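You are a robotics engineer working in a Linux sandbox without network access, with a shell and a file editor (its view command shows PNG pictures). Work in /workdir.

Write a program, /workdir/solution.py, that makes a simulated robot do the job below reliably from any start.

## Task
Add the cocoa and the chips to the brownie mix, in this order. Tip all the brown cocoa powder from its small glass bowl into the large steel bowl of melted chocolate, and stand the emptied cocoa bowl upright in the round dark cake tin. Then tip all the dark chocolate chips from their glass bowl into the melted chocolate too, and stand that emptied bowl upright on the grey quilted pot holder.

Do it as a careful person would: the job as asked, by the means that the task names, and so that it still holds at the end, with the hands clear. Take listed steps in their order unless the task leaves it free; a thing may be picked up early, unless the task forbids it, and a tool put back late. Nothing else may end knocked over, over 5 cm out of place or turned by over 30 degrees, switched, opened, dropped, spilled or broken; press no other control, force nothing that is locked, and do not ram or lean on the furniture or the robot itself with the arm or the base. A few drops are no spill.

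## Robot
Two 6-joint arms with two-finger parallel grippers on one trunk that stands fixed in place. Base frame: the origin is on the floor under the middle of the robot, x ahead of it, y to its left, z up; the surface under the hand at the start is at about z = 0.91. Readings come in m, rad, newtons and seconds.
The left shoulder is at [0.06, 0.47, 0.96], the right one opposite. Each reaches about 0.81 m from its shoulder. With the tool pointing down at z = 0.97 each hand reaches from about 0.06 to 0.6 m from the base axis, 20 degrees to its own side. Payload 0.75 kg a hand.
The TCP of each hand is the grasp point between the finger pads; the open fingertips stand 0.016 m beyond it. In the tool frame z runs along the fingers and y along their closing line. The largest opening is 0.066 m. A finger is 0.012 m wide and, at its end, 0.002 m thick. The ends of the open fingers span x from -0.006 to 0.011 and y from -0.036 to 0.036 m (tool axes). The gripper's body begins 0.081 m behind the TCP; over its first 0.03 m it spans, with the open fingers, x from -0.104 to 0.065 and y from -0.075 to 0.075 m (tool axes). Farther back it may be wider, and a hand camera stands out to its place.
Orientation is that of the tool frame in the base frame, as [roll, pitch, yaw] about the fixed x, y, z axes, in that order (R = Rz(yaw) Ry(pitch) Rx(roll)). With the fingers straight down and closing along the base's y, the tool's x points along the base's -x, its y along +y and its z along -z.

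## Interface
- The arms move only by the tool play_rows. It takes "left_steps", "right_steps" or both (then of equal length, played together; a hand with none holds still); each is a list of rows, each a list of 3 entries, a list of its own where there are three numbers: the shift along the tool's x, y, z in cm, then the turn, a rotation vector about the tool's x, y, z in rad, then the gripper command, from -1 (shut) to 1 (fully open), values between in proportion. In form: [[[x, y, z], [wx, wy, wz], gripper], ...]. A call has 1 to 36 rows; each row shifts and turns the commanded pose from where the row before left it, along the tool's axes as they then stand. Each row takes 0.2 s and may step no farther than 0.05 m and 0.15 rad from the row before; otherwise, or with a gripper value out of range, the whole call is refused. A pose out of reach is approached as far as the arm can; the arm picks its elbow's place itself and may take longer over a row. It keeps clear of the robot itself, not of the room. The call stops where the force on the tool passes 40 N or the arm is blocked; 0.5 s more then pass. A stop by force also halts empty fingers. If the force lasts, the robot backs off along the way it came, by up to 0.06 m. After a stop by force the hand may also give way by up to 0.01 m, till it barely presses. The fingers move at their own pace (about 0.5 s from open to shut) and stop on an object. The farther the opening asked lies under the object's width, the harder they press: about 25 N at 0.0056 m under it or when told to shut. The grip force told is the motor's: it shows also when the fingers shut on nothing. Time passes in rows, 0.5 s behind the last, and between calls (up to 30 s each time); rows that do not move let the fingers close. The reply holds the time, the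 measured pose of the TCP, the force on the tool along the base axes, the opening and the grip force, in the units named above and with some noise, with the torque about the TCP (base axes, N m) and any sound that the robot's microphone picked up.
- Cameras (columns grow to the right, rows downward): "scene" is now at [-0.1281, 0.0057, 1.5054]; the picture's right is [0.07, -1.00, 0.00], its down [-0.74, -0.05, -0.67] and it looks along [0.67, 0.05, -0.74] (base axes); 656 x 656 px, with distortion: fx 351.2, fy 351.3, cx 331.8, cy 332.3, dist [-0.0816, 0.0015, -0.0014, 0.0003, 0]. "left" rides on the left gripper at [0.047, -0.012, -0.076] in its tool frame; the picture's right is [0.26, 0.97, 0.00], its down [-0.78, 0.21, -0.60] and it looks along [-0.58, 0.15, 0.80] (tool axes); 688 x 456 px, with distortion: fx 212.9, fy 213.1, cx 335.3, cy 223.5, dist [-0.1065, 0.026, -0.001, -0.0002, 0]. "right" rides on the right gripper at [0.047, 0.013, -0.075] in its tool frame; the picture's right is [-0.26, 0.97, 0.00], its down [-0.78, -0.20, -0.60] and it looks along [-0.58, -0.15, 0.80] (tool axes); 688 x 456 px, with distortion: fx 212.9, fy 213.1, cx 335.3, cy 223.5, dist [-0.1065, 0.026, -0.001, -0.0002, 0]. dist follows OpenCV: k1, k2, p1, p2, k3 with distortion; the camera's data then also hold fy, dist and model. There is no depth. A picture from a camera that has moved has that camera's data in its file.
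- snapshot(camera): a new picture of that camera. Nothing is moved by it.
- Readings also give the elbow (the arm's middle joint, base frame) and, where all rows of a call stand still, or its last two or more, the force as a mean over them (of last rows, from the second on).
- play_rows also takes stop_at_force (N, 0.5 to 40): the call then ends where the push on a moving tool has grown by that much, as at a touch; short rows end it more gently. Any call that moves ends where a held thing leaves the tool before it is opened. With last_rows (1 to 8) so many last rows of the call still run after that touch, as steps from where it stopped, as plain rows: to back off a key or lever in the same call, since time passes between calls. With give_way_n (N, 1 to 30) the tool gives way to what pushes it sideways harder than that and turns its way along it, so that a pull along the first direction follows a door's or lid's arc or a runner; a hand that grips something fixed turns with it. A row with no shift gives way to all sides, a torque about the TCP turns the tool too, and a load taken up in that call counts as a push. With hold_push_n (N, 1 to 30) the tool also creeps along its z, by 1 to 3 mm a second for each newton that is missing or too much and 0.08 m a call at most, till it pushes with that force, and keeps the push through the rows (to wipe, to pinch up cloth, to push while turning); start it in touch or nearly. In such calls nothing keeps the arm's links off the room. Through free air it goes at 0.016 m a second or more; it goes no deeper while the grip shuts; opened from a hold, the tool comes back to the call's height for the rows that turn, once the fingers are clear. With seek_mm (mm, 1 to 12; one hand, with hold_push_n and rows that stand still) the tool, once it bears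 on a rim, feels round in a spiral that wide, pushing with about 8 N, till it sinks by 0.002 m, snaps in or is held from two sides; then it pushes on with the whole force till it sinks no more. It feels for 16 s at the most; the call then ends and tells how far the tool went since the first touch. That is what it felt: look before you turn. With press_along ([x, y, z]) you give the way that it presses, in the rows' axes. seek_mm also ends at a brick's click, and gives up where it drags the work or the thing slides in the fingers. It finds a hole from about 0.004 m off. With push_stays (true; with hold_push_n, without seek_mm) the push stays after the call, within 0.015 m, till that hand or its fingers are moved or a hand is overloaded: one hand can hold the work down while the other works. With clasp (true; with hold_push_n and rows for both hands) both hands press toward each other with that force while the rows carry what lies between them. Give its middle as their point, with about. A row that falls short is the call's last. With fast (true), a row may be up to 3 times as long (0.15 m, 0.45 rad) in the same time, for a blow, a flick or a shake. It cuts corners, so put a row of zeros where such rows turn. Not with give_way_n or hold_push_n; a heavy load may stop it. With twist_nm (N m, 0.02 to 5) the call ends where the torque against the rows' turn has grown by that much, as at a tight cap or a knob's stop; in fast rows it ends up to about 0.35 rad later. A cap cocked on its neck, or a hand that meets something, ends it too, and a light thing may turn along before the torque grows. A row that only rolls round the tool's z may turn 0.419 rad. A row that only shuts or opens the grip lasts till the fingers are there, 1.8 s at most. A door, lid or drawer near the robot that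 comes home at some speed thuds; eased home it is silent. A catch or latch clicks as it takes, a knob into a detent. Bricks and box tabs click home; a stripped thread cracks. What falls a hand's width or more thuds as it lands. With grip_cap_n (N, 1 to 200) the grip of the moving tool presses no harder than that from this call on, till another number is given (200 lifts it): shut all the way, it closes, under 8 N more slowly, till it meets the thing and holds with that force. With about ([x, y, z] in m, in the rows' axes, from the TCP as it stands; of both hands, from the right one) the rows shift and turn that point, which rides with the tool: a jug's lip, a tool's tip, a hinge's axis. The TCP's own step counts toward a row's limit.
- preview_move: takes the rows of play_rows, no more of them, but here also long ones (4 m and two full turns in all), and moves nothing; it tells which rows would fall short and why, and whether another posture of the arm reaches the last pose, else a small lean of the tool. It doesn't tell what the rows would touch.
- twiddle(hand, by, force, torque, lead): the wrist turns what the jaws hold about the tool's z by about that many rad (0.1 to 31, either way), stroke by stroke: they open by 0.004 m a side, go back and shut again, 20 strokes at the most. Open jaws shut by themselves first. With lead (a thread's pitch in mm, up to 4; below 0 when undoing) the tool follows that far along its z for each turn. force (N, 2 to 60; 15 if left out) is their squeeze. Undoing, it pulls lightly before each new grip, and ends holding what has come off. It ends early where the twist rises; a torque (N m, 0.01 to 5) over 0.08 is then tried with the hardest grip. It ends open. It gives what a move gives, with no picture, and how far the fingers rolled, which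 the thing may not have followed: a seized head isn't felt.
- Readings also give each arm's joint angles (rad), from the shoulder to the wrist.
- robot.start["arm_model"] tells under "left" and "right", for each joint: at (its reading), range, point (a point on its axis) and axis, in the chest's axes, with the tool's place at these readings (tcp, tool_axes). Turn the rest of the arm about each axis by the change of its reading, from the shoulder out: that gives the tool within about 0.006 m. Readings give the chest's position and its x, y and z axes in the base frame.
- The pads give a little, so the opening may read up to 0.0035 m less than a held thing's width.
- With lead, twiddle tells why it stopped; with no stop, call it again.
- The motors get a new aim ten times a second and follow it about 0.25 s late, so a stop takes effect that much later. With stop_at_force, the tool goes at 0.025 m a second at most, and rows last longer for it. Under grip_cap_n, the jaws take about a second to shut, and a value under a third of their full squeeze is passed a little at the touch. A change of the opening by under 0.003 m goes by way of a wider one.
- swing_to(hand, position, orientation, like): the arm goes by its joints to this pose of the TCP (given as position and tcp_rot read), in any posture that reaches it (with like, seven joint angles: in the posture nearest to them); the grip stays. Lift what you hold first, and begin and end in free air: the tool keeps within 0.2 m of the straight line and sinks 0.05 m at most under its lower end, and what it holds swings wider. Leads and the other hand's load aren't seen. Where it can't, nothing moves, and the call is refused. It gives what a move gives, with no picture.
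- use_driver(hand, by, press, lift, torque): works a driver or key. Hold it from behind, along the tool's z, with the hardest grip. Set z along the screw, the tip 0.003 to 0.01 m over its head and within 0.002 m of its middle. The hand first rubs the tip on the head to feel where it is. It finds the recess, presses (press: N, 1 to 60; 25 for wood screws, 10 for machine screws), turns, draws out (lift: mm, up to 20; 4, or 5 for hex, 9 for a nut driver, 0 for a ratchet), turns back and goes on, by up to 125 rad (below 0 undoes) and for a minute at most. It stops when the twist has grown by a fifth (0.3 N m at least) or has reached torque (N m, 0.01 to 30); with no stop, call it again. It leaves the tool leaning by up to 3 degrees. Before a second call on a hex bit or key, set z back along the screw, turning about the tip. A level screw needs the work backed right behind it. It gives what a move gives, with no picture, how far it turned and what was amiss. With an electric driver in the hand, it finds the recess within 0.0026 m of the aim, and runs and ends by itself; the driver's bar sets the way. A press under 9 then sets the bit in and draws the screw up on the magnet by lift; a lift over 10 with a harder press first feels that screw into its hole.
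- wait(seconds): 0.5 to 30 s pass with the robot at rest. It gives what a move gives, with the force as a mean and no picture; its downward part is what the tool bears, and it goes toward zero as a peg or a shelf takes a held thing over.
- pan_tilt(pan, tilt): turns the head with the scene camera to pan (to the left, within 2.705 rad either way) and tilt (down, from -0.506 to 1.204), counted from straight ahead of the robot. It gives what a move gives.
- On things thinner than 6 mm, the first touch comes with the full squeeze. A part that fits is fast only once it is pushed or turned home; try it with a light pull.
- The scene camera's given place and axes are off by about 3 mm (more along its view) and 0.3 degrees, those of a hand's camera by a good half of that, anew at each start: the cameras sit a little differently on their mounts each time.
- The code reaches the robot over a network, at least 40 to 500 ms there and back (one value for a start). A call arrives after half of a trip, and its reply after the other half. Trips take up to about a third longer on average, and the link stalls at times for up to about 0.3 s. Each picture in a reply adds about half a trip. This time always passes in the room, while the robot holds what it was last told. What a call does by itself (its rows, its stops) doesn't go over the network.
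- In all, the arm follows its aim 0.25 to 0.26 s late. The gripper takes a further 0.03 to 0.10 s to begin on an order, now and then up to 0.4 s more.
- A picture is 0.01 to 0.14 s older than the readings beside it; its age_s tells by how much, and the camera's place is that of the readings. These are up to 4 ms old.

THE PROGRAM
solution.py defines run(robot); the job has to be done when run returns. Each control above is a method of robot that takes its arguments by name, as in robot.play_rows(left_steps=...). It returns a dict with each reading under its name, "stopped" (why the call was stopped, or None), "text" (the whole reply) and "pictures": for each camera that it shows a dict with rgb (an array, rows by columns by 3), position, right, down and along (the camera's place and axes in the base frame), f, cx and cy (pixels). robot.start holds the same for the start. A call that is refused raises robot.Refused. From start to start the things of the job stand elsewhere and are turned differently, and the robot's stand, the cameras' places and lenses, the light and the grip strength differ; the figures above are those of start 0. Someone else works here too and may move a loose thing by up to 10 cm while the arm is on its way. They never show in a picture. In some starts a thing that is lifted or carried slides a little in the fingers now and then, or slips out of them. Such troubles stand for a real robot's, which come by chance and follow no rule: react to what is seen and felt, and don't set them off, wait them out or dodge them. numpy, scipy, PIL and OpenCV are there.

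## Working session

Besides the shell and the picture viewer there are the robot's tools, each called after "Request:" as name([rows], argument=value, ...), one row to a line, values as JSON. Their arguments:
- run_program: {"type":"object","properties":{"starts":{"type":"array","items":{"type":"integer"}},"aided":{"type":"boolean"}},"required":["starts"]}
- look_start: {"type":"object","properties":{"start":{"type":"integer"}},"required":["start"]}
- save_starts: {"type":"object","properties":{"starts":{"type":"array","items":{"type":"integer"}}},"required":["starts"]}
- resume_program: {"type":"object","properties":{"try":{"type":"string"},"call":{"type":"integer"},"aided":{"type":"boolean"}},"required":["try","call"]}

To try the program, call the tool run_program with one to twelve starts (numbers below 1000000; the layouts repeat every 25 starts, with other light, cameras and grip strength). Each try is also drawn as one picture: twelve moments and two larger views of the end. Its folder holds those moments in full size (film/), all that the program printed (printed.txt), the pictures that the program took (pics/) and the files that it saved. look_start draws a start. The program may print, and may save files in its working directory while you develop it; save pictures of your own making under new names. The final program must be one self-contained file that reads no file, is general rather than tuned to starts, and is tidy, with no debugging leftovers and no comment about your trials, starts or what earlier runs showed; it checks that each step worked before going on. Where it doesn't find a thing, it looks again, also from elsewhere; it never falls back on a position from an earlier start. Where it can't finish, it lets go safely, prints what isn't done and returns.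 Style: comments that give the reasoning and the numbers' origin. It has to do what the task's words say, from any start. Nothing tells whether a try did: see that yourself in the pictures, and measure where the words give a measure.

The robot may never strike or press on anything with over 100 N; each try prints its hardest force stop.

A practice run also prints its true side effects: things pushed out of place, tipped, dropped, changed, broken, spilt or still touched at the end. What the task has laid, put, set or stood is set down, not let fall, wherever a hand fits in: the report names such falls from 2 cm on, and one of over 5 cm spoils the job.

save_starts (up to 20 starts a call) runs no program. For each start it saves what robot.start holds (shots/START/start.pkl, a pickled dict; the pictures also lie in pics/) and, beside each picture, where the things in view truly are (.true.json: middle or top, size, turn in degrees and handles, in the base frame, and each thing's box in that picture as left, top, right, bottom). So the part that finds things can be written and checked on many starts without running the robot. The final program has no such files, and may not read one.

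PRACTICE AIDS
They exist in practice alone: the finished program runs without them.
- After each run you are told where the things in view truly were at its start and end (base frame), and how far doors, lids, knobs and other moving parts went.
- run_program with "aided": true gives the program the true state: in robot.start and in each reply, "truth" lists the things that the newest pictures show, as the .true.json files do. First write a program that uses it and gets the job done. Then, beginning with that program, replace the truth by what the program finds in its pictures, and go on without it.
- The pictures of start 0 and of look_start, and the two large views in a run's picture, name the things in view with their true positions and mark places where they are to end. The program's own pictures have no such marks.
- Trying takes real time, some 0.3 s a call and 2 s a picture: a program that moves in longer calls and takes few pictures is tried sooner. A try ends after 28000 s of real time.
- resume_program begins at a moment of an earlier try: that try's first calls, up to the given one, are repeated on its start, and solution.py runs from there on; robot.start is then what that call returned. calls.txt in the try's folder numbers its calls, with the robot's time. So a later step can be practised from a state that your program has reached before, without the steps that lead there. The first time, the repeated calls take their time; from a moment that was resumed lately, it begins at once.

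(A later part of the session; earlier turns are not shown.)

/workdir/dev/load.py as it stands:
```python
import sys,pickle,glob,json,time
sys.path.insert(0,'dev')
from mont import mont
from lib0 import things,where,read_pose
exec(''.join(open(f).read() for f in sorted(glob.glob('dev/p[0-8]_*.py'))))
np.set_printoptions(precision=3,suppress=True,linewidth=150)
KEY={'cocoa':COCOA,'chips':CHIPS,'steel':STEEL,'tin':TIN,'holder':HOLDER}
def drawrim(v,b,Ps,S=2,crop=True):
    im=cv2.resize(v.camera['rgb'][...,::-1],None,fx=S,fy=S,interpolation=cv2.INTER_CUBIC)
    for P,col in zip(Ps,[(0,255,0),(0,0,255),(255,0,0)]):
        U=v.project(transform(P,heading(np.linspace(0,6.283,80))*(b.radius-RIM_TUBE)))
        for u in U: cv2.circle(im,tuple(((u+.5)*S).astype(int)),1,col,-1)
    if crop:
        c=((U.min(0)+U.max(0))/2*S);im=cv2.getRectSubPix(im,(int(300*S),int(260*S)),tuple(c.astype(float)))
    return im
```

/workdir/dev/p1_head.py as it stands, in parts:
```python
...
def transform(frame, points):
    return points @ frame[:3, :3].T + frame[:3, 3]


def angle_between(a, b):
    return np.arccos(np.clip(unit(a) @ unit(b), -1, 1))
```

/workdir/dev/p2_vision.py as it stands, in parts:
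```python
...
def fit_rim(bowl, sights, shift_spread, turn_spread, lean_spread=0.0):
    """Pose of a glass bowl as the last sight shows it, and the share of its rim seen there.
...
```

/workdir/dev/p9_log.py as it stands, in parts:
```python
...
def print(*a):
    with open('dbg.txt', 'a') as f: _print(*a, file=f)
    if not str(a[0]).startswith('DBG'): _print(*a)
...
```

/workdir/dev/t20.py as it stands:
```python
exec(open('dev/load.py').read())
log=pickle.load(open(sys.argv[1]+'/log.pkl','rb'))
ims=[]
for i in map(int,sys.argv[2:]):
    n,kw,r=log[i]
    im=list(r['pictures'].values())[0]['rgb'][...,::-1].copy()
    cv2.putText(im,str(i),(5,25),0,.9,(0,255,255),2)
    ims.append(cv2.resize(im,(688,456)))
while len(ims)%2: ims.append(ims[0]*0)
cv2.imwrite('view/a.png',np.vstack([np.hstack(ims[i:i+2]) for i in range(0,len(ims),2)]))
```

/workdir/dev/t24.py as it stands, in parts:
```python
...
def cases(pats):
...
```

Request:
run_program(starts=[38,44,39,8], aided=true)

```text
start 38: the program ran to its end; ended at 106 s after 63 calls; force stops 0; side effects: none; picture: runs/022_start38/film.png
truly, at the start (base frame, m): small glass bowl of cocoa middle [0.35, -0.278, 0.938], turned 51.0 degrees; large steel mixing bowl middle [0.49, 0.0, 0.963], turned -90.0 degrees; cake tin top [0.58, -0.26, 0.914], turned -90.0 degrees; glass bowl of chocolate chips middle [0.357, 0.301, 0.943], turned -48.0 degrees; pot holder middle [0.58, 0.27, 0.916], turned -90.0 degrees; cake tin middle [0.58, -0.26, 0.947], turned -90.0 degrees
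truly, at the end (base frame, m): small glass bowl of cocoa middle [0.596, -0.265, 0.942], turned -17.0 degrees; large steel mixing bowl middle [0.49, 0.0, 0.963], turned -90.0 degrees; cake tin top [0.58, -0.26, 0.914], turned -90.0 degrees; glass bowl of chocolate chips middle [0.558, 0.279, 0.953], turned 8.0 degrees; pot holder middle [0.58, 0.27, 0.916], turned -90.0 degrees; cake tin middle [0.58, -0.26, 0.947], turned -90.0 degrees
truly, parts that move: top right bench unit drawer slides from 0 (shut) to 475 (open) mm: 0 at the start, 0 to 0 on the way, 0 at the end; top left bench unit drawer slides from 0 (shut) to 475 (open) mm: 0 at the start, 0 to 0 on the way, 0 at the end; second left bench unit drawer slides from 0 (shut) to 475 (open) mm: 0 at the start, 0 to 0 on the way, 0 at the end

start 44: the program ran to its end; ended at 144 s after 87 calls; force stops 0; side effects: none; picture: runs/022_start44/film.png
truly, at the start (base frame, m): small glass bowl of cocoa middle [0.382, -0.295, 0.938], turned 109.0 degrees; large steel mixing bowl middle [0.54, 0.0, 0.963], turned -90.0 degrees; cake tin top [0.63, -0.26, 0.914], turned -90.0 degrees; glass bowl of chocolate chips middle [0.404, 0.293, 0.943], turned 49.0 degrees; pot holder middle [0.63, 0.27, 0.916], turned -90.0 degrees
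truly, at the end (base frame, m): small glass bowl of cocoa middle [0.638, -0.268, 0.942], turned 29.0 degrees; large steel mixing bowl middle [0.54, 0.0, 0.963], turned -90.0 degrees; cake tin top [0.63, -0.26, 0.914], turned -90.0 degrees; glass bowl of chocolate chips middle [0.617, 0.292, 0.953], turned 116.0 degrees; pot holder middle [0.63, 0.27, 0.916], turned -90.0 degrees
truly, parts that move: top right bench unit drawer slides from 0 (shut) to 475 (open) mm: 0 at the start, 0 to 0 on the way, 0 at the end; second right bench unit drawer slides from 0 (shut) to 475 (open) mm: 0 at the start, 0 to 0 on the way, 0 at the end; top left bench unit drawer slides from 0 (shut) to 475 (open) mm: 0 at the start, 0 to 0 on the way, 0 at the end; second left bench unit drawer slides from 0 (shut) to 475 (open) mm: 0 at the start, 0 to 0 on the way, 0 at the end
Setback with the cocoa bowl: the rim does not sit well between the fingers

start 39: the program ran to its end; ended at 103 s after 63 calls; force stops 0; side effects: none; picture: runs/022_start39/film.png
truly, at the start (base frame, m): small glass bowl of cocoa middle [0.343, -0.319, 0.938], turned 3.0 degrees; large steel mixing bowl middle [0.49, -0.05, 0.963], turned -90.0 degrees; cake tin top [0.58, -0.31, 0.914], turned -90.0 degrees; glass bowl of chocolate chips middle [0.367, 0.212, 0.943], turned 116.0 degrees; pot holder middle [0.58, 0.22, 0.916], turned -90.0 degrees; cake tin middle [0.58, -0.31, 0.947], turned -90.0 degrees; kitchen scale tare button middle [0.594, 0.695, 0.929], slid to -0.0 (shut 0.0, open 0.002); top left bench unit drawer middle [0.517, 0.565, 0.779], slid to 0.0 (shut 0.0, open 0.475)
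truly, at the end (base frame, m): small glass bowl of cocoa middle [0.597, -0.314, 0.942], turned -66.0 degrees; large steel mixing bowl middle [0.49, -0.05, 0.963], turned -90.0 degrees; cake tin top [0.58, -0.31, 0.914], turned -90.0 degrees; glass bowl of chocolate chips middle [0.566, 0.231, 0.953], turned -178.0 degrees; pot holder middle [0.58, 0.22, 0.916], turned -90.0 degrees; cake tin middle [0.58, -0.31, 0.947], turned -90.0 degrees; kitchen scale tare button middle [0.594, 0.695, 0.929], slid to -0.0 (shut 0.0, open 0.002); top left bench unit drawer middle [0.517, 0.565, 0.779], slid to 0.0 (shut 0.0, open 0.475)
truly, parts that move: kitchen scale tare button slides from 0 (shut) to 2 (open) mm: -0 at the start, -0 to -0 on the way, -0 at the end; top left bench unit drawer slides from 0 (shut) to 475 (open) mm: 0 at the start, 0 to 0 on the way, 0 at the end; top right bench unit drawer slides from 0 (shut) to 475 (open) mm: 0 at the start, 0 to 0 on the way, 0 at the end

start 8: the program ran to its end; ended at 133 s after 69 calls; force stops 0; side effects: none; picture: runs/022_start8/film.png
truly, at the start (base frame, m): small glass bowl of cocoa middle [0.368, -0.327, 0.938], turned -93.0 degrees; large steel mixing bowl middle [0.49, -0.05, 0.963], turned -90.0 degrees; cake tin top [0.606, -0.32, 0.914], turned 180.0 degrees; glass bowl of chocolate chips middle [0.342, 0.25, 0.943], turned 109.0 degrees; pot holder middle [0.58, 0.22, 0.916], turned -90.0 degrees; cake tin middle [0.606, -0.32, 0.947], turned 180.0 degrees; top left bench unit drawer middle [0.517, 0.565, 0.779], slid to 0.0 (shut 0.0, open 0.475)
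truly, at the end (base frame, m): small glass bowl of cocoa middle [0.618, -0.312, 0.942], turned -155.0 degrees; large steel mixing bowl middle [0.49, -0.05, 0.963], turned -90.0 degrees; cake tin top [0.606, -0.32, 0.914], turned 180.0 degrees; glass bowl of chocolate chips middle [0.576, 0.225, 0.953], turned 168.0 degrees; pot holder middle [0.581, 0.219, 0.916], turned -90.0 degrees; cake tin middle [0.606, -0.32, 0.947], turned 180.0 degrees; top left bench unit drawer middle [0.517, 0.565, 0.779], slid to 0.0 (shut 0.0, open 0.475); large glass bowl of sugar middle [0.705, 0.47, 0.963], turned -90.0 degrees
truly, parts that move: top left bench unit drawer slides from 0 (shut) to 475 (open) mm: 0 at the start, 0 to 0 on the way, 0 at the end; top right bench unit drawer slides from 0 (shut) to 475 (open) mm: 0 at the start, 0 to 0 on the way, 0 at the end; second left bench unit drawer slides from 0 (shut) to 475 (open) mm: 0 at the start, 0 to 0 on the way, 0 at the end
```

```bash
cd /workdir; cat > dev/sum.py <<'E'
import sys,glob,re,pickle,numpy as np
for d in sorted(sum((glob.glob(a+'*') for a in sys.argv[1:]),[])):
    s=d[9:]+':'
    for l in open(d+'/dbg.txt'):
        x=re.sub(r'\[[^]]*\]','',l).split()
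        if x[0]=='Setback': s+=' !!'
        elif x[0]!='DBG': continue
        elif x[1]=='above': s+=' |A%.2f/%.1f'%(float(x[2]),float(x[3]))
        elif x[1]=='fit2': s+=' F%.2f'%float(x[2])
        elif x[1]=='hold': s+=' H%s/%s/%s'%(x[2],x[4],x[6])
        elif x[1]=='target': s+=' T%.2f/%.1f'%(float(x[2]),float(x[3]))
        elif x[1]=='touch': s+=' t'+x[2]
        elif x[1]=='stands': s+=' S%.2f'%float(x[2])
    log=pickle.load(open(d+'/log.pkl','rb'))
    P=[r for n,k,r in log if n=='play_rows']
    s+=' q7 %.2f F%.0f real %d'%(max(abs(r[h+'_joint angles'][6]) for r in P for h in('left','right')),max(np.linalg.norm(r[h+'_force']) for r in P for h in('left','right')),max(r.get('real',0) for r in P))
    print(s.replace('0.','.'))
E
python3 dev/sum.py runs/022; python3 dev/show.py runs/022_start44 7 24 | cut -c1-100; python3 dev/t20.py runs/022_start44 4 6 8 11
```

```text
start38: |A.67/1.0 F.42 H.29/6/6 H.38/6/6 T.42/.9 t-2 t-2 S.63 |A.55/.7 F.49 H.37/3/17 H.36/6/16 T.48/.9 t-6 t-6 S.63 q7 2.85 F29 real 59
start39: |A.58/1.0 F.47 H.33/10/12 H.38/9/9 T.37/.9 t-7 t-7 S.64 |A.58/.7 F.42 H.4/4/13 H.33/10/12 T.42/.9 t2 t2 S.60 q7 2.93 F32 real 59
start44: |A.61/1.0 F.36 H.23/14/5 t10 t11 t11 t9 !! |A.56/1.0 F.37 H.26/2/10 H.43/10/8 T.36/.9 t-7 t-7 S.61 |A.56/.8 F.38 H.34/11/20 H.3/10/21 T.65/1.0 t-9 t-11 S.67 q7 2.99 F29 real 61
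start8: |A.74/1.0 F.42 H.3/10/13 H.44/6/7 T.46/.9 t1 t1 S.59 |A.58/.6 F.43 H.41/10/3 H.35/9/3 T.51/.8 t8 t9 t9 t9 S.64 q7 2.97 F31 real 67
7 r 4r dt 2.6 [ 0.376 -0.363  0.962] e[ 2. -2.  5.] F[2.9, -1.6, 7.8] w0.0399
8 snapshot {'camera': 'right'} [0.382, -0.295, 0.938] tilt 0
9 r 3r dt 1.7 [ 0.375 -0.362  0.961] e[ 2. -0.  4.] F[0.0, -0.5, 8.1] w0.0041
10 r 7r dt 2.0 [ 0.369 -0.361  1.097] e[  1.   1. -10.] F[-1.5, 0.1, -11.9] w0.0028
11 snapshot {'camera': 'right'} [0.382, -0.306, 1.071] tilt 4
12 r 8r dt 3.1 [ 0.369 -0.362  0.99 ] e[ 1. -0.  3.] F[3.1, 1.3, 5.3] w0.0028
13 r 16r dt 2.4 [ 0.369 -0.362  0.964] e[ 1. -0. 38.] F[-3.4, 0.3, -4.6] w0.0028 stopped in row 9 (r
14 r 3r dt 1.3 [ 0.369 -0.362  0.964] e[ 1. -0. 10.] F[-2.7, -1.2, 10.5] w0.0028
15 r 8r dt 1.1 [ 0.369 -0.362  0.964] e[ 0.  0. 37.] F[-5.6, -0.1, -5.2] w0.0028 stopped in row 2 (r
16 r 3r dt 1.3 [ 0.369 -0.362  0.964] e[0. 0. 9.] F[2.2, -3.1, 16.2] w0.0028
17 r 8r dt 1.2 [ 0.368 -0.362  0.964] e[-0.  0. 38.] F[-7.1, -0.2, -3.2] w0.0028 stopped in row 3 (r
18 r 3r dt 1.2 [ 0.369 -0.361  0.964] e[1. 1. 9.] F[-0.8, -1.0, 13.9] w0.0033
19 r 8r dt 1.3 [ 0.371 -0.361  0.963] e[ 2.  1. 36.] F[-2.6, -0.9, -3.1] w0.0033 stopped in row 3 (r
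20 r 3r dt 1.2 [ 0.37  -0.361  0.963] e[2. 1. 8.] F[2.1, -2.3, 11.0] w0.0033
21 snapshot {'camera': 'right'} [0.385, -0.306, 0.939] tilt 4
22 r 3r dt 1.7 [ 0.37  -0.362  0.96 ] e[1. 0. 6.] F[2.7, 0.1, 5.3] w0.0222
23 r 8r dt 2.3 [ 0.367 -0.373  1.077] e[ 0.  2. -9.] F[-0.1, 0.5, -9.3] w0.0222
24 r 10r dt 2.7 [ 0.303 -0.468  1.153] e[ 3.  2. -5.] F[-0.2, 0.5, -9.5] w0.0222
```

View /workdir/view/a.png

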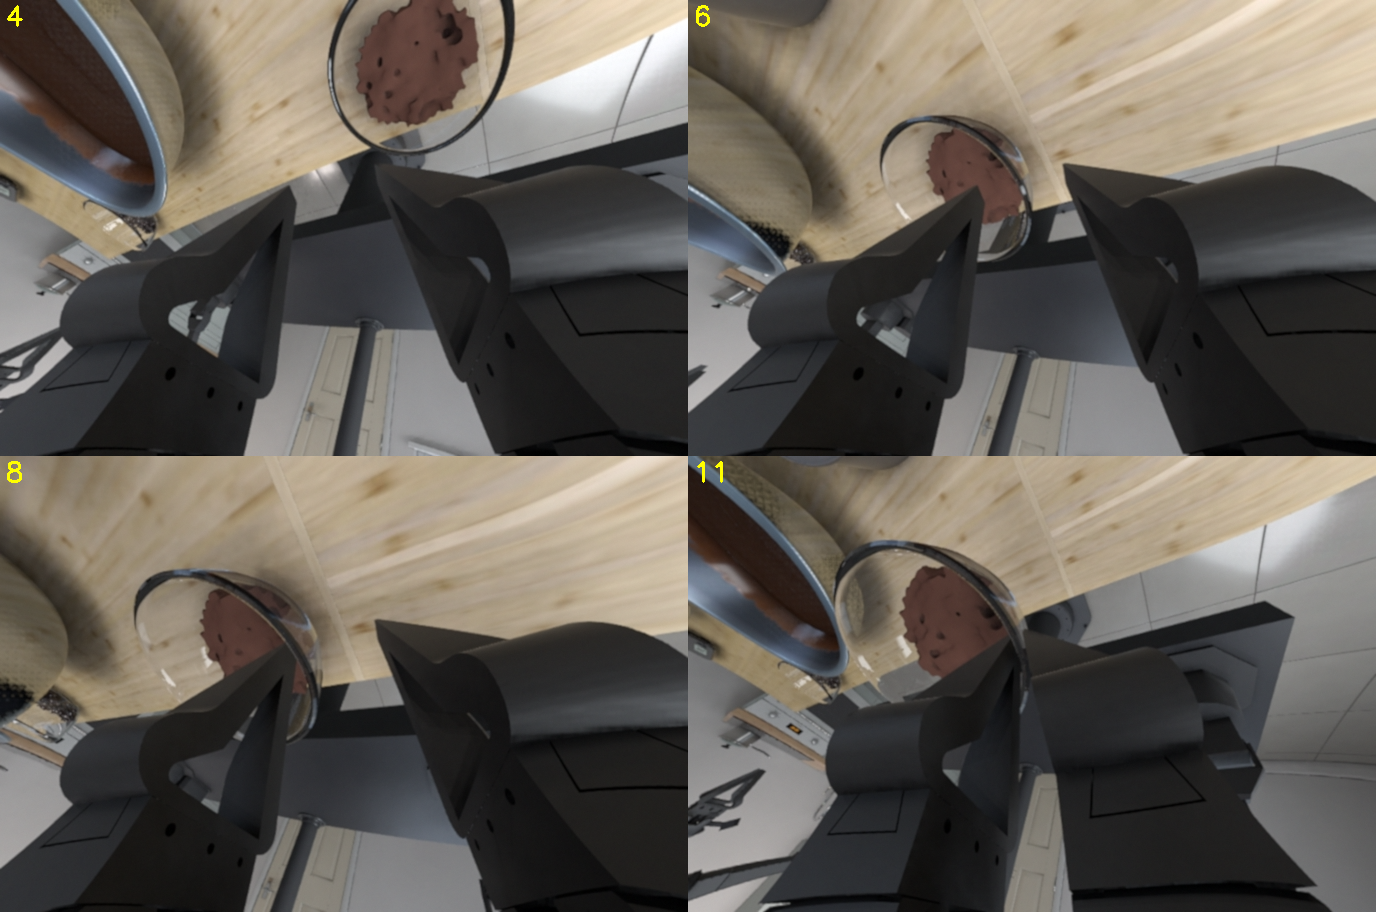

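```bash
cd /workdir; grep -h "fit\|above" runs/022_start44/dbg.txt runs/022_start8/dbg.txt | cut -c1-70; cat > dev/t27.py <<'E'
__name__='x'
exec(open('dev/t24.py').read())
ims=[]
for name,b,S,o in cases(sys.argv[1:]):
    s=name;P=[]
    for a in [(.007,.06,.08),(.007,.05,0),(.007,.06,.04)]:
        rim,sc=fit_rim(b,S,*a);P.append(rim)
        e=(transform(rim,b.radius*X)-transform(S[1][1],b.radius*X))*1e3
        s+=' | %.2f (%.0f %.0f %.0f) %.0f°'%(sc,*e,np.degrees(angle_between(rim[:3,2],Z)))
    print(s);ims.append(drawrim(S[1][0],b,P[:2],S=2)[60:460,70:530])
while len(ims)%3: ims.append(ims[0]*0)
cv2.imwrite('view/a.png',np.vstack([np.hstack(ims[i:i+3]) for i in range(0,len(ims),3)]))
E
python3 dev/t27.py runs/022
```

```text
DBG above [ 0.388 -0.302  0.91 ] 0.6110033988952637 0.99835795 -99.073
DBG fit1 [ 0.387 -0.301  0.962] [-0.535  0.456] 0.52348655
DBG fit2 [ 0.376 -0.312  0.972] [-1.415  1.239] 0.36022434
DBG above [ 0.39  -0.312  0.91 ] 0.5649355053901672 1.0 -102.159861611
DBG fit1 [ 0.39  -0.311  0.963] [-0.236 -0.346] 0.517178
DBG fit2 [ 0.382 -0.307  0.956] [-4.366  3.43 ] 0.36831728
DBG above [0.41  0.298 0.91 ] 0.5636236667633057 0.84000003 102.500495
DBG fit1 [0.408 0.297 0.97 ] [-0.312 -0.353] 0.5309424
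DBG fit2 [0.404 0.293 0.964] [-2.632 -2.21 ] 0.37935582
DBG above [ 0.362 -0.324  0.91 ] 0.7361882925033569 0.99343187 -104.47
DBG fit1 [ 0.364 -0.324  0.959] [-0.95  0.49] 0.67911226
DBG fit2 [ 0.364 -0.323  0.958] [-3.998 -4.954] 0.42159367
DBG above [0.342 0.254 0.91 ] 0.5819640159606934 0.63555557 94.5026494
DBG fit1 [0.34  0.255 0.973] [-0.277  0.021] 0.40517244
DBG fit2 [0.344 0.254 0.971] [ 0.123 -0.047] 0.42811397
022_start38r4 | 0.47 (-2 7 -7) 3° | 0.43 (-4 6 -5) 4° | 0.43 (-5 6 -5) 4°
022_start38l35 | 0.50 (2 0 -7) 5° | 0.40 (2 4 2) 2° | 0.49 (2 0 -7) 5°
022_start39r4 | 0.47 (-12 4 -12) 5° | 0.44 (-12 3 -10) 6° | 0.46 (-12 4 -12) 5°
022_start39l35 | 0.42 (-0 5 -6) 8° | 0.35 (-1 0 2) 2° | 0.38 (0 7 -1) 7°
022_start44r4 | 0.43 (-5 4 -6) 4° | 0.41 (-7 3 -5) 4° | 0.43 (-5 3 -6) 4°
022_start44r28 | 0.36 (-5 1 -5) 6° | 0.39 (-7 2 -6) 4° | 0.40 (-7 2 -6) 5°
022_start44l59 | 0.38 (-6 -6 -8) 3° | 0.38 (-6 -6 -8) 4° | 0.38 (-5 -6 -8) 4°
022_start8r4 | 0.43 (-1 0 -11) 6° | 0.38 (-2 -2 -4) 3° | 0.41 (-2 -0 -9) 5°
022_start8l35 | 0.44 (2 -4 -5) 2° | 0.34 (2 0 1) 2° | 0.43 (-1 -3 -4) 1°
```

View /workdir/view/a.png

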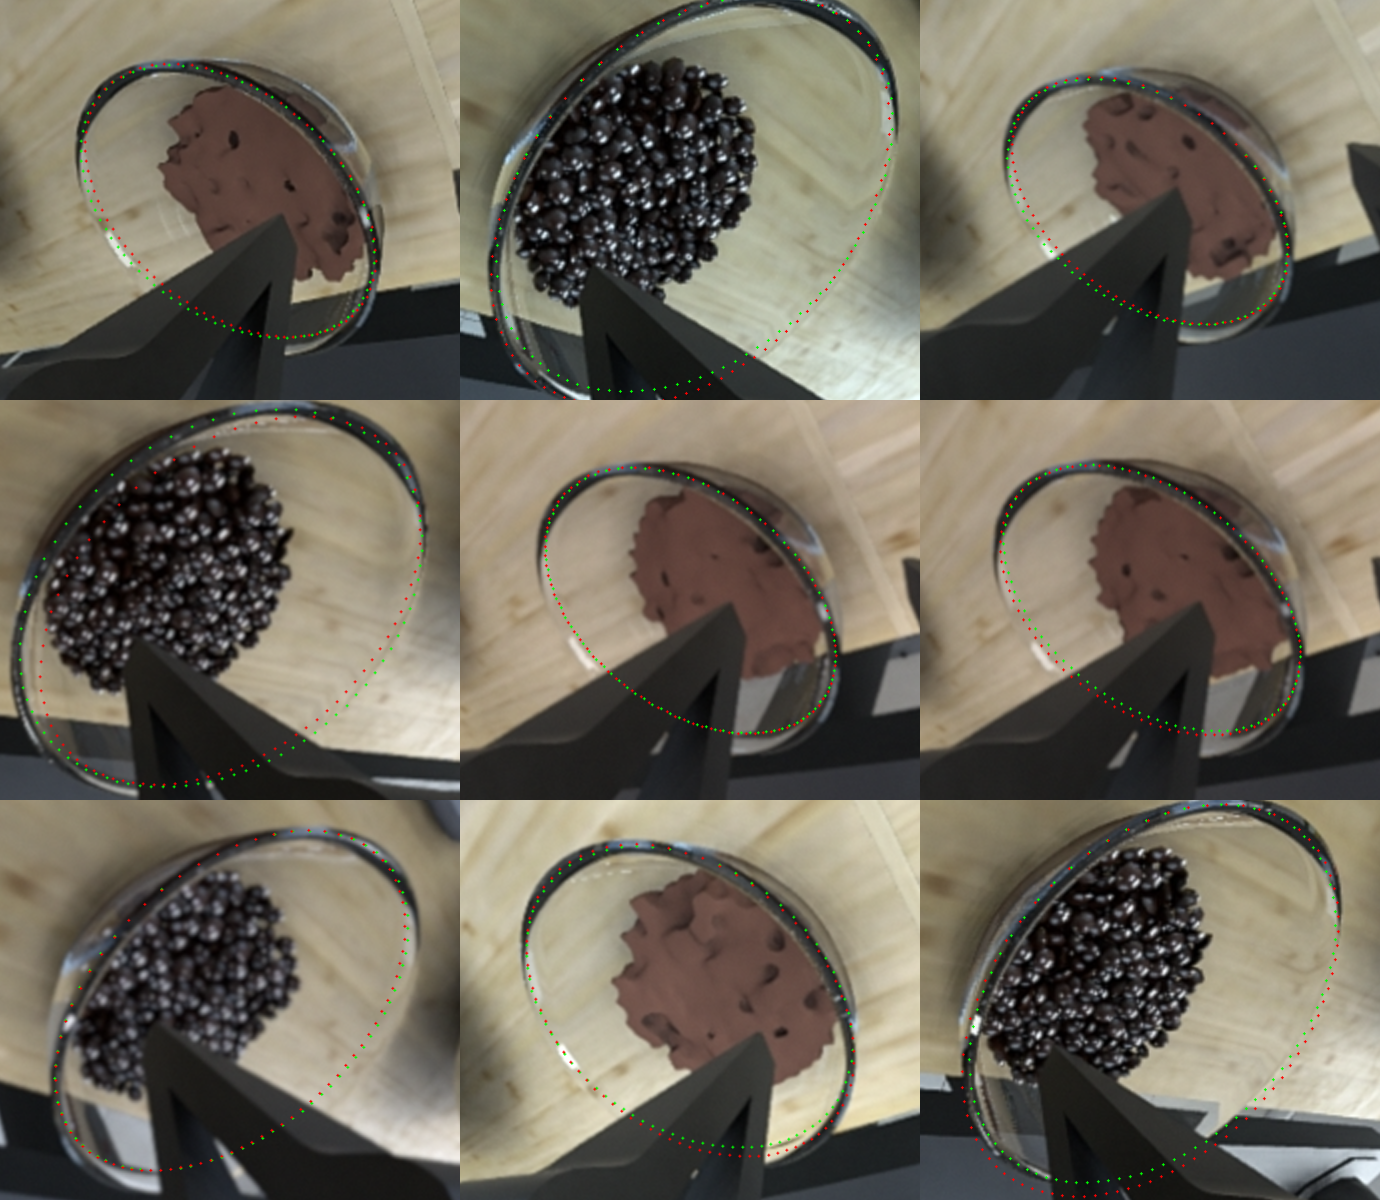

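```bash
cd /workdir && wc -l dev/p[0-9]_*.py && cat dev/p1_head.py dev/p2_vision.py
```

```text
   97 dev/p1_head.py
  163 dev/p2_vision.py
  128 dev/p3_arm.py
  384 dev/p4_job.py
   30 dev/p9_log.py
  802 total
"""Tip the cocoa, then the chips, into the steel bowl and put the emptied glass bowls away.

Both glass bowls are wider than the gripper opens, so each is pinched by its rim.
The head camera finds the things by outline and colour, and finds each of them again
just before it is used, because someone may have moved it. The hand camera measures
the rim relative to the fingers, which takes the error of the arm's readings out of
the grasp. Lengths are in metres, and poses are 4 x 4 matrices in the base frame. A
bowl's frame lies in the middle of its rim, with z out of the mouth and x towards the
pinched spot.
"""
from contextlib import suppress
from dataclasses import dataclass, replace

import cv2
import numpy as np
from scipy.spatial.transform import Rotation

X, Y, Z = np.eye(3)
COUNTER_Z = 0.91                    # given with the task


@dataclass(frozen=True)
class Thing:
    """Measured size and looks of a thing; colours are those of View.colours."""
    name: str
    radius: float                   # of its upper edge; half the side of a square
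    corner: float                   # radius of that edge's corners: all of it, if round
    height: float
    patch_radius: float             # a disc about its axis that shows its colour
    patch_height: float
    colour: tuple
    tolerance: tuple                # about three times the colour's spread

    def has_colour(self, colours):
        return (np.abs(colours - self.colour) < self.tolerance).all(axis=-1)


COCOA = Thing("cocoa bowl", 0.056, 0.056, 0.056, 0.028, 0.020,
              (-0.66, 0.23, 0.14), (0.50, 0.13, 0.13))
CHIPS = Thing("chips bowl", 0.0695, 0.0695, 0.066, 0.038, 0.020,
              (-1.25, 0.0, 0.26), (0.70, 0.11, 0.15))
STEEL = Thing("steel bowl", 0.150, 0.150, 0.106, 0.080, 0.050,
              (-1.00, 0.10, 0.22), (0.50, 0.17, 0.20))
TIN = Thing("cake tin", 0.103, 0.103, 0.075, 0.090, 0.075,
            (-0.97, -0.11, 0.26), (0.65, 0.07, 0.14))
HOLDER = Thing("pot holder", 0.090, 0.030, 0.012, 0.075, 0.010,
               (-0.30, -0.14, 0.33), (0.35, 0.07, 0.10))

RIM_TUBE = 0.002                    # half the thickness of the glass
WALL_LEAN = np.radians(15)          # of both glass bowls' walls, just under the rim


class Setback(Exception):
    """A step went wrong in a way that a fresh look and another go may mend."""


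class Trouble(Exception):
    """A step did not work and the job cannot go on."""


# ---------------------------------------------------------------- geometry

def unit(v):
    return v / np.linalg.norm(v, axis=-1, keepdims=True)


def heading(angle):
    """Level unit vector(s) at that angle from x."""
    return np.stack([np.cos(angle), np.sin(angle), np.zeros_like(angle, float)], axis=-1)


def bearing(v):
    return np.arctan2(v[1], v[0])


def turn(rotvec):
    return Rotation.from_rotvec(rotvec).as_matrix()


def pose(rotation, position):
    result = np.eye(4)
    result[:3, :3], result[:3, 3] = rotation, position
    return result


def shifted(frame, by):
    return pose(frame[:3, :3], frame[:3, 3] + by)


def transform(frame, points):
    return points @ frame[:3, :3].T + frame[:3, 3]


def angle_between(a, b):
    return np.arccos(np.clip(unit(a) @ unit(b), -1, 1))


# ---------------------------------------------------------------- seeing

CELL = 0.002                        # of the top views: about a pixel of the head camera
COUNTER_AREA = ((0.10, 0.95), (-0.80, 0.80))    # all that the arms reach, and a margin


def blur(image, sigma):
    return cv2.GaussianBlur(image, (0, 0), sigma)


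def correlate(image, kernel):
    return cv2.filter2D(image.astype(np.float32), -1, kernel.astype(np.float32),
                        borderType=cv2.BORDER_CONSTANT)


def area_about(centre, half):
    return [(c - half, c + half) for c in centre[:2]]


def grid(area, z):
    x, y = np.meshgrid(*(np.arange(*span, CELL) for span in area), indexing="ij")
    return np.stack([x, y, np.full_like(x, z)], axis=-1)


def edge_distance(radius, corner, yaw=0.0):
    """Kernel with each cell's signed distance from a rounded square (or a circle)."""
    cells = int(radius * (1 if corner == radius else 1.35) / CELL) + 5
    u, v = np.mgrid[-cells:cells + 1, -cells:cells + 1] * CELL
    c, s = np.cos(yaw), np.sin(yaw)
    a, b = np.abs(c * u + s * v) - radius + corner, np.abs(c * v - s * u) - radius + corner
    return np.hypot(np.maximum(a, 0), np.maximum(b, 0)) - corner


class View:
    """One picture, with the geometry of its camera."""

    def __init__(self, picture, on_hand=False):
        self.camera = picture
        self.position = np.asarray(picture["position"], float)
        self.axes = np.array([picture[key] for key in ("right", "down", "along")], float)
        # Logarithms turn exposure and colour cast into offsets; the 8 tames dark grain.
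        self.log_rgb = np.log(picture["rgb"].astype(np.float32) + 8)
        self.unhidden = np.ones(self.log_rgb.shape[:2], np.float32)
        if on_hand:     # the fingers, as dark as the cake tin, fill the lower middle
            rows, columns = self.unhidden.shape
            self.unhidden[int(0.45 * rows):, columns // 5:-columns // 5] = 0

    def project(self, points):
        """Pixels of points; those behind or far beside the lens fall outside the picture."""
        cam = self.camera
        local = (points - self.position) @ self.axes.T
        depth = np.maximum(local[..., 2], 0.3 * np.linalg.norm(local[..., :2], axis=-1) + 1e-6)
        x, y = local[..., 0] / depth, local[..., 1] / depth
        k1, k2, p1, p2, k3 = cam["dist"]
        r2 = x * x + y * y
        gain = 1 + r2 * (k1 + r2 * (k2 + r2 * k3))
        u = x * gain + 2 * p1 * x * y + p2 * (r2 + 2 * x * x)
        v = y * gain + p1 * (r2 + 2 * y * y) + 2 * p2 * x * y
        return np.stack([cam["cx"] + cam["f"] * u, cam["cy"] + cam["fy"] * v], axis=-1)

    def sample(self, image, points):
        """The image's values at a 2-D array of points; zero outside the picture."""
        return cv2.remap(image, self.project(points).astype(np.float32), None, cv2.INTER_LINEAR)

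    def colours(self, points):
        """Brightness, redness and blueness of each pixel, relative to the wooden counter.

        The wood is the yellowest third of what shows at these points. Colours measured
        against it hardly change with the light or the camera.
        """
        seen = self.sample(self.log_rgb, points).reshape(-1, 3)
        yellow = np.exp(seen[:, 1]) - np.exp(seen[:, 2])
        if yellow.max() > 0:
            seen = seen[yellow >= np.percentile(yellow[yellow > 0], 70)]
        red, green, blue = cv2.split(self.log_rgb - np.median(seen, axis=0))
        return cv2.merge([green, red - green, blue - green])

    def match(self, thing, area):
        """Best place for the thing on the counter, and the shares of outline and colour seen.

        The picture is laid on the level plane of the thing's upper edge, where that edge
        has its true shape and size. An edge counts by its direction, not by its contrast,
        so glass is found like steel, and a hidden part only costs its share.
        """
        colours = self.colours(grid(area, COUNTER_Z))
        places = grid(area, COUNTER_Z + thing.height - RIM_TUBE)
        top = blur(self.sample(colours, places), 0.7) * np.float32([1, 2, 2])
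        shown = cv2.erode(self.sample(self.unhidden, places), np.ones((7, 7)))
        du, dv = np.gradient(top, axis=(0, 1)) * shown[..., None]
        uu, uv, vv = (blur((a * b).sum(axis=2), 0.8) for a, b in ((du, du), (du, dv), (dv, dv)))
        strength = uu + vv + 0.04 ** 2          # the wood's grain stays under 0.04 a cell
        outline = np.full(strength.shape, -1.0)
        for yaw in [0] if thing.corner == thing.radius else np.radians(np.arange(0, 90, 3)):
            distance = edge_distance(thing.radius, thing.corner, yaw) + RIM_TUBE
            weight = np.exp(-0.5 * (distance / CELL) ** 2)
            weight /= weight.sum()
            twice = 2 * np.arctan2(*np.gradient(distance)[::-1])
            outline = np.maximum(outline, correlate((uu - vv) / strength, weight * np.cos(twice))
                                 + correlate(2 * uv / strength, weight * np.sin(twice)))

        level = grid(area, COUNTER_Z + thing.patch_height)
        alike = thing.has_colour(blur(self.sample(colours, level), 1.5))
        disc = edge_distance(thing.patch_radius, thing.patch_radius) < 0
        colour = correlate(alike * self.sample(self.unhidden, level), disc / disc.sum())
        best = np.unravel_index(np.argmax(outline * (0.2 + colour)), outline.shape)
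        return np.append(places[best][:2], COUNTER_Z), outline[best], colour[best]

    def remains(self, bowl, frame):
        """Share of a held bowl's floor that has the colour of its contents."""
        colours = blur(self.colours(grid(area_about(frame[:3, 3], 0.26), COUNTER_Z)), 1.5)
        # 30 mm square, set off by 6 mm from the side where the inner finger hides the floor.
        floor = transform(frame, grid(area_about(-0.006 * X, 0.015), 0.009 - bowl.height))
        return bowl.has_colour(self.sample(colours, floor)).mean()

    def rim_scores(self, bowl, centres, rotations, pixels):
        """For many poses of a glass bowl: how well the picture shows its rim there.

        The rim is a thin tube. Its sharp edge is the one towards the air: the outer one
        where the wall is seen from inside, else the inner one. The glass beside that
        edge is darker than the background.
        """
        spokes = heading(np.linspace(0, 2 * np.pi, 96, endpoint=False))
        outward = spokes @ rotations.transpose(0, 2, 1)
        mouth = rotations[:, None, :, 2]
        points = centres[:, None] + (bowl.radius - RIM_TUBE) * outward
        rays = points - self.position
        wall = outward * np.cos(WALL_LEAN) - mouth * np.sin(WALL_LEAN)
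        to_air = unit(np.cross(rays, np.cross(mouth, outward)))
        to_air *= np.sign((wall * rays).sum(axis=-1, keepdims=True))
        step = pixels * np.linalg.norm(rays, axis=-1, keepdims=True) / self.camera["f"]
        image = blur(self.log_rgb[..., 1], 0.6 * pixels)
        air, glass = (self.sample(image, points + to_air * (RIM_TUBE + side * step))
                      for side in (1, -1))
        return np.maximum(np.tanh((air - glass) / 0.35), 0).mean(axis=1)


def fit_rim(bowl, sights, shift_spread, turn_spread, lean_spread=0.0):
    """Pose of a glass bowl as the last sight shows it, and the share of its rim seen there.

    A sight is (view, guessed pose of the bowl, pose of the tool). All guesses get the same
    shift and the same turn about the TCP, with the given spreads in tool axes, and the same
    lean of the bowl itself. A cloud of these is narrowed round its best members while the
    pictures go from blurred to sharp. Straying from the guess costs a little, which settles
    what the pictures leave open.
    """
    random = np.random.default_rng(0)
    cloud = random.normal(size=(4000, 8))
    for pixels in np.geomspace(3.5, 1.0, 20):
        cost = 0.003 * (cloud ** 2).sum(axis=1)
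        leans = turn(cloud[:, 6:] * lean_spread @ [X, Y])
        for view, guess, tool in sights:
            axes, tcp = tool[:3, :3], tool[:3, 3]
            turns = turn(cloud[:, 3:6] * turn_spread @ axes.T)
            centres = tcp + turns @ (guess[:3, 3] - tcp) + cloud[:, :3] * shift_spread @ axes.T
            rotations = turns @ leans @ guess[:3, :3]
            scores = view.rim_scores(bowl, centres, rotations, pixels)
            cost -= scores
        order = np.argsort(cost)
        elite = cloud[order[:60]]
        cloud = random.multivariate_normal(elite.mean(axis=0), 1.5 * np.cov(elite.T), 600)
    return pose(rotations[order[0]], centres[order[0]]), scores[order[0]]
```

```bash
cd /workdir && cat dev/p3_arm.py
```

```text
# ---------------------------------------------------------------- moving

FULL_OPENING = 0.066
# Corners of the gripper's body (given with the task) and of the wrist behind it, in tool axes.
HAND_HULL = np.array([(x, y, z) for x in (-0.104, -0.02, 0.065) for y in (-0.075, 0, 0.075)
                      for z in (-0.081, -0.111)]
                     + [(x, y, -0.2) for x in (-0.03, 0.03) for y in (-0.03, 0.03)])


class Arm:
    """One arm, moved by poses of its tool in the base frame."""

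    def __init__(self, robot, name):
        self.robot, self.name = robot, name
        self.side = 1 if name == "right" else -1        # the left arm mirrors the right
        self.reply = robot.start
        self.aim = self.tool
        # Parked where it starts, out of the head camera's way, but rolled by a quarter turn:
        # from there the shorter way round to any grasp lies within the wrist's range.
        self.home = self.aim @ pose(turn(-self.side * np.pi / 2 * Z), 0)
        self.opening = FULL_OPENING
        self.adrift = False                             # aim is only a guess since a stop
        self.pace = 1.0                                 # lowered after an unexpected stop
        model = robot.start["arm_model"][name]
        shoulder, elbow, wrist = (np.array(model["point"][i]) for i in (1, 3, 5))
        self.shoulder = shoulder + robot.start["chest position"]
        self.hand_length = np.linalg.norm(model["tcp"] - wrist)
        # 32 mm short of straight, the elbow is bent by 37 degrees. With a straighter arm
        # its friction reads as nearly the 40 N that stop a call.
        self.reach = np.linalg.norm(elbow - shoulder) + np.linalg.norm(wrist - elbow) - 0.032
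        self.lens = transform(np.linalg.inv(self.tool), robot.start["pictures"][name]["position"])

    def reading(self, key):
        return self.reply[f"{self.name}_{key}"]

    @property
    def tool(self):
        rotation = Rotation.from_euler("xyz", self.reading("tcp_rot"))
        return pose(rotation.as_matrix(), self.reading("position"))

    @property
    def holds_glass(self):
        """The glass reads 3 to 4 mm between the shut fingers."""
        return self.opening == 0 and self.reading("width") > 0.0012

    def look(self):
        return View(self.robot.snapshot(camera=self.name)["pictures"][self.name], on_hand=True)

    def wrist_from_shoulder(self, tool):
        return tool[:3, 3] - self.hand_length * tool[:3, 2] - self.shoulder

    def shortfall(self, tool):
        """How far the pose must shift level towards the shoulder to be in reach."""
        x, y, z = self.wrist_from_shoulder(tool)
        return max(np.hypot(x, y) - np.sqrt(max(self.reach ** 2 - z ** 2, 0)), 0)

    def outward(self, tool):
        return heading(bearing(self.wrist_from_shoulder(tool)))

    def drawn_into_reach(self, tool, stretch=0.0):
        return shifted(tool, -max(self.shortfall(tool) - stretch, 0) * self.outward(tool))

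    def excess_roll(self, tool):
        """How far a hand that points down is rolled past 157 of the wrist's 175 degrees."""
        return max(angle_between(tool[:3, 0], -self.outward(tool)) - np.radians(157), 0)

    def rows_through(self, poses, step):
        """Rows of at most step and just under the 0.15 rad that are allowed."""
        rows, last = [], self.aim
        grip = 2 * self.opening / FULL_OPENING - 1
        for goal in poses:
            shift = goal[:3, 3] - last[:3, 3]
            spin = Rotation.from_matrix(last[:3, :3].T @ goal[:3, :3]).as_rotvec()
            length = max(np.linalg.norm(shift) / step, np.linalg.norm(spin) / 0.145)
            count = 1 + int(length / self.pace)
            for i in range(count):
                axes = last[:3, :3] @ turn(spin * i / count)
                rows.append([(100 * shift @ axes / count).tolist(), (spin / count).tolist(), grip])
            last = goal
        return rows

    def play(self, rows, **options):
        """Play rows; return why the arm stopped on the way, if it did."""
        try:
            self.reply = self.robot.play_rows(**{f"{self.name}_steps": rows}, **options)
        except self.robot.Refused as refusal:       # it may have been broken off half way
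            self.reply = self.robot.wait(seconds=0.5)
            return str(refusal)
        if "out of reach" in self.reply["text"]:
            return "a pose was out of reach"
        return self.reply["stopped"]

    def try_move(self, *poses, step=0.035, **options):
        """Go through the poses; return why the arm stopped on the way, if it did."""
        rows = self.rows_through(poses, step)
        for first in range(0, len(rows), 36):
            if stopped := self.play(rows[first:first + 36], **options):
                self.aim, self.adrift = self.tool, True
                return stopped
        self.aim = poses[-1]
        return None

    def move(self, *poses, **options):
        """A move that should meet nothing and lose nothing."""
        held = self.holds_glass
        stopped = self.try_move(*poses, **options)
        if held and not self.holds_glass:
            raise Setback("the bowl slipped out of the fingers")
        if stopped:
            self.pace = 0.6
            raise Setback(stopped)

    def anchor(self):
        """In free air: command the aim outright, since a stop leaves it off by the arm's sag."""
        if self.adrift:
            angles = Rotation.from_matrix(self.aim[:3, :3]).as_euler("xyz")
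            with suppress(self.robot.Refused):
                self.reply = self.robot.swing_to(
                    hand=self.name, position=self.aim[:3, 3].tolist(), orientation=angles.tolist(),
                    like=self.reading("joint angles"))
                self.adrift = False

    def set_opening(self, opening):
        """Three still rows cover the fingers' delay and their half second of travel."""
        self.opening = opening
        self.try_move(*[self.aim] * 3)
```

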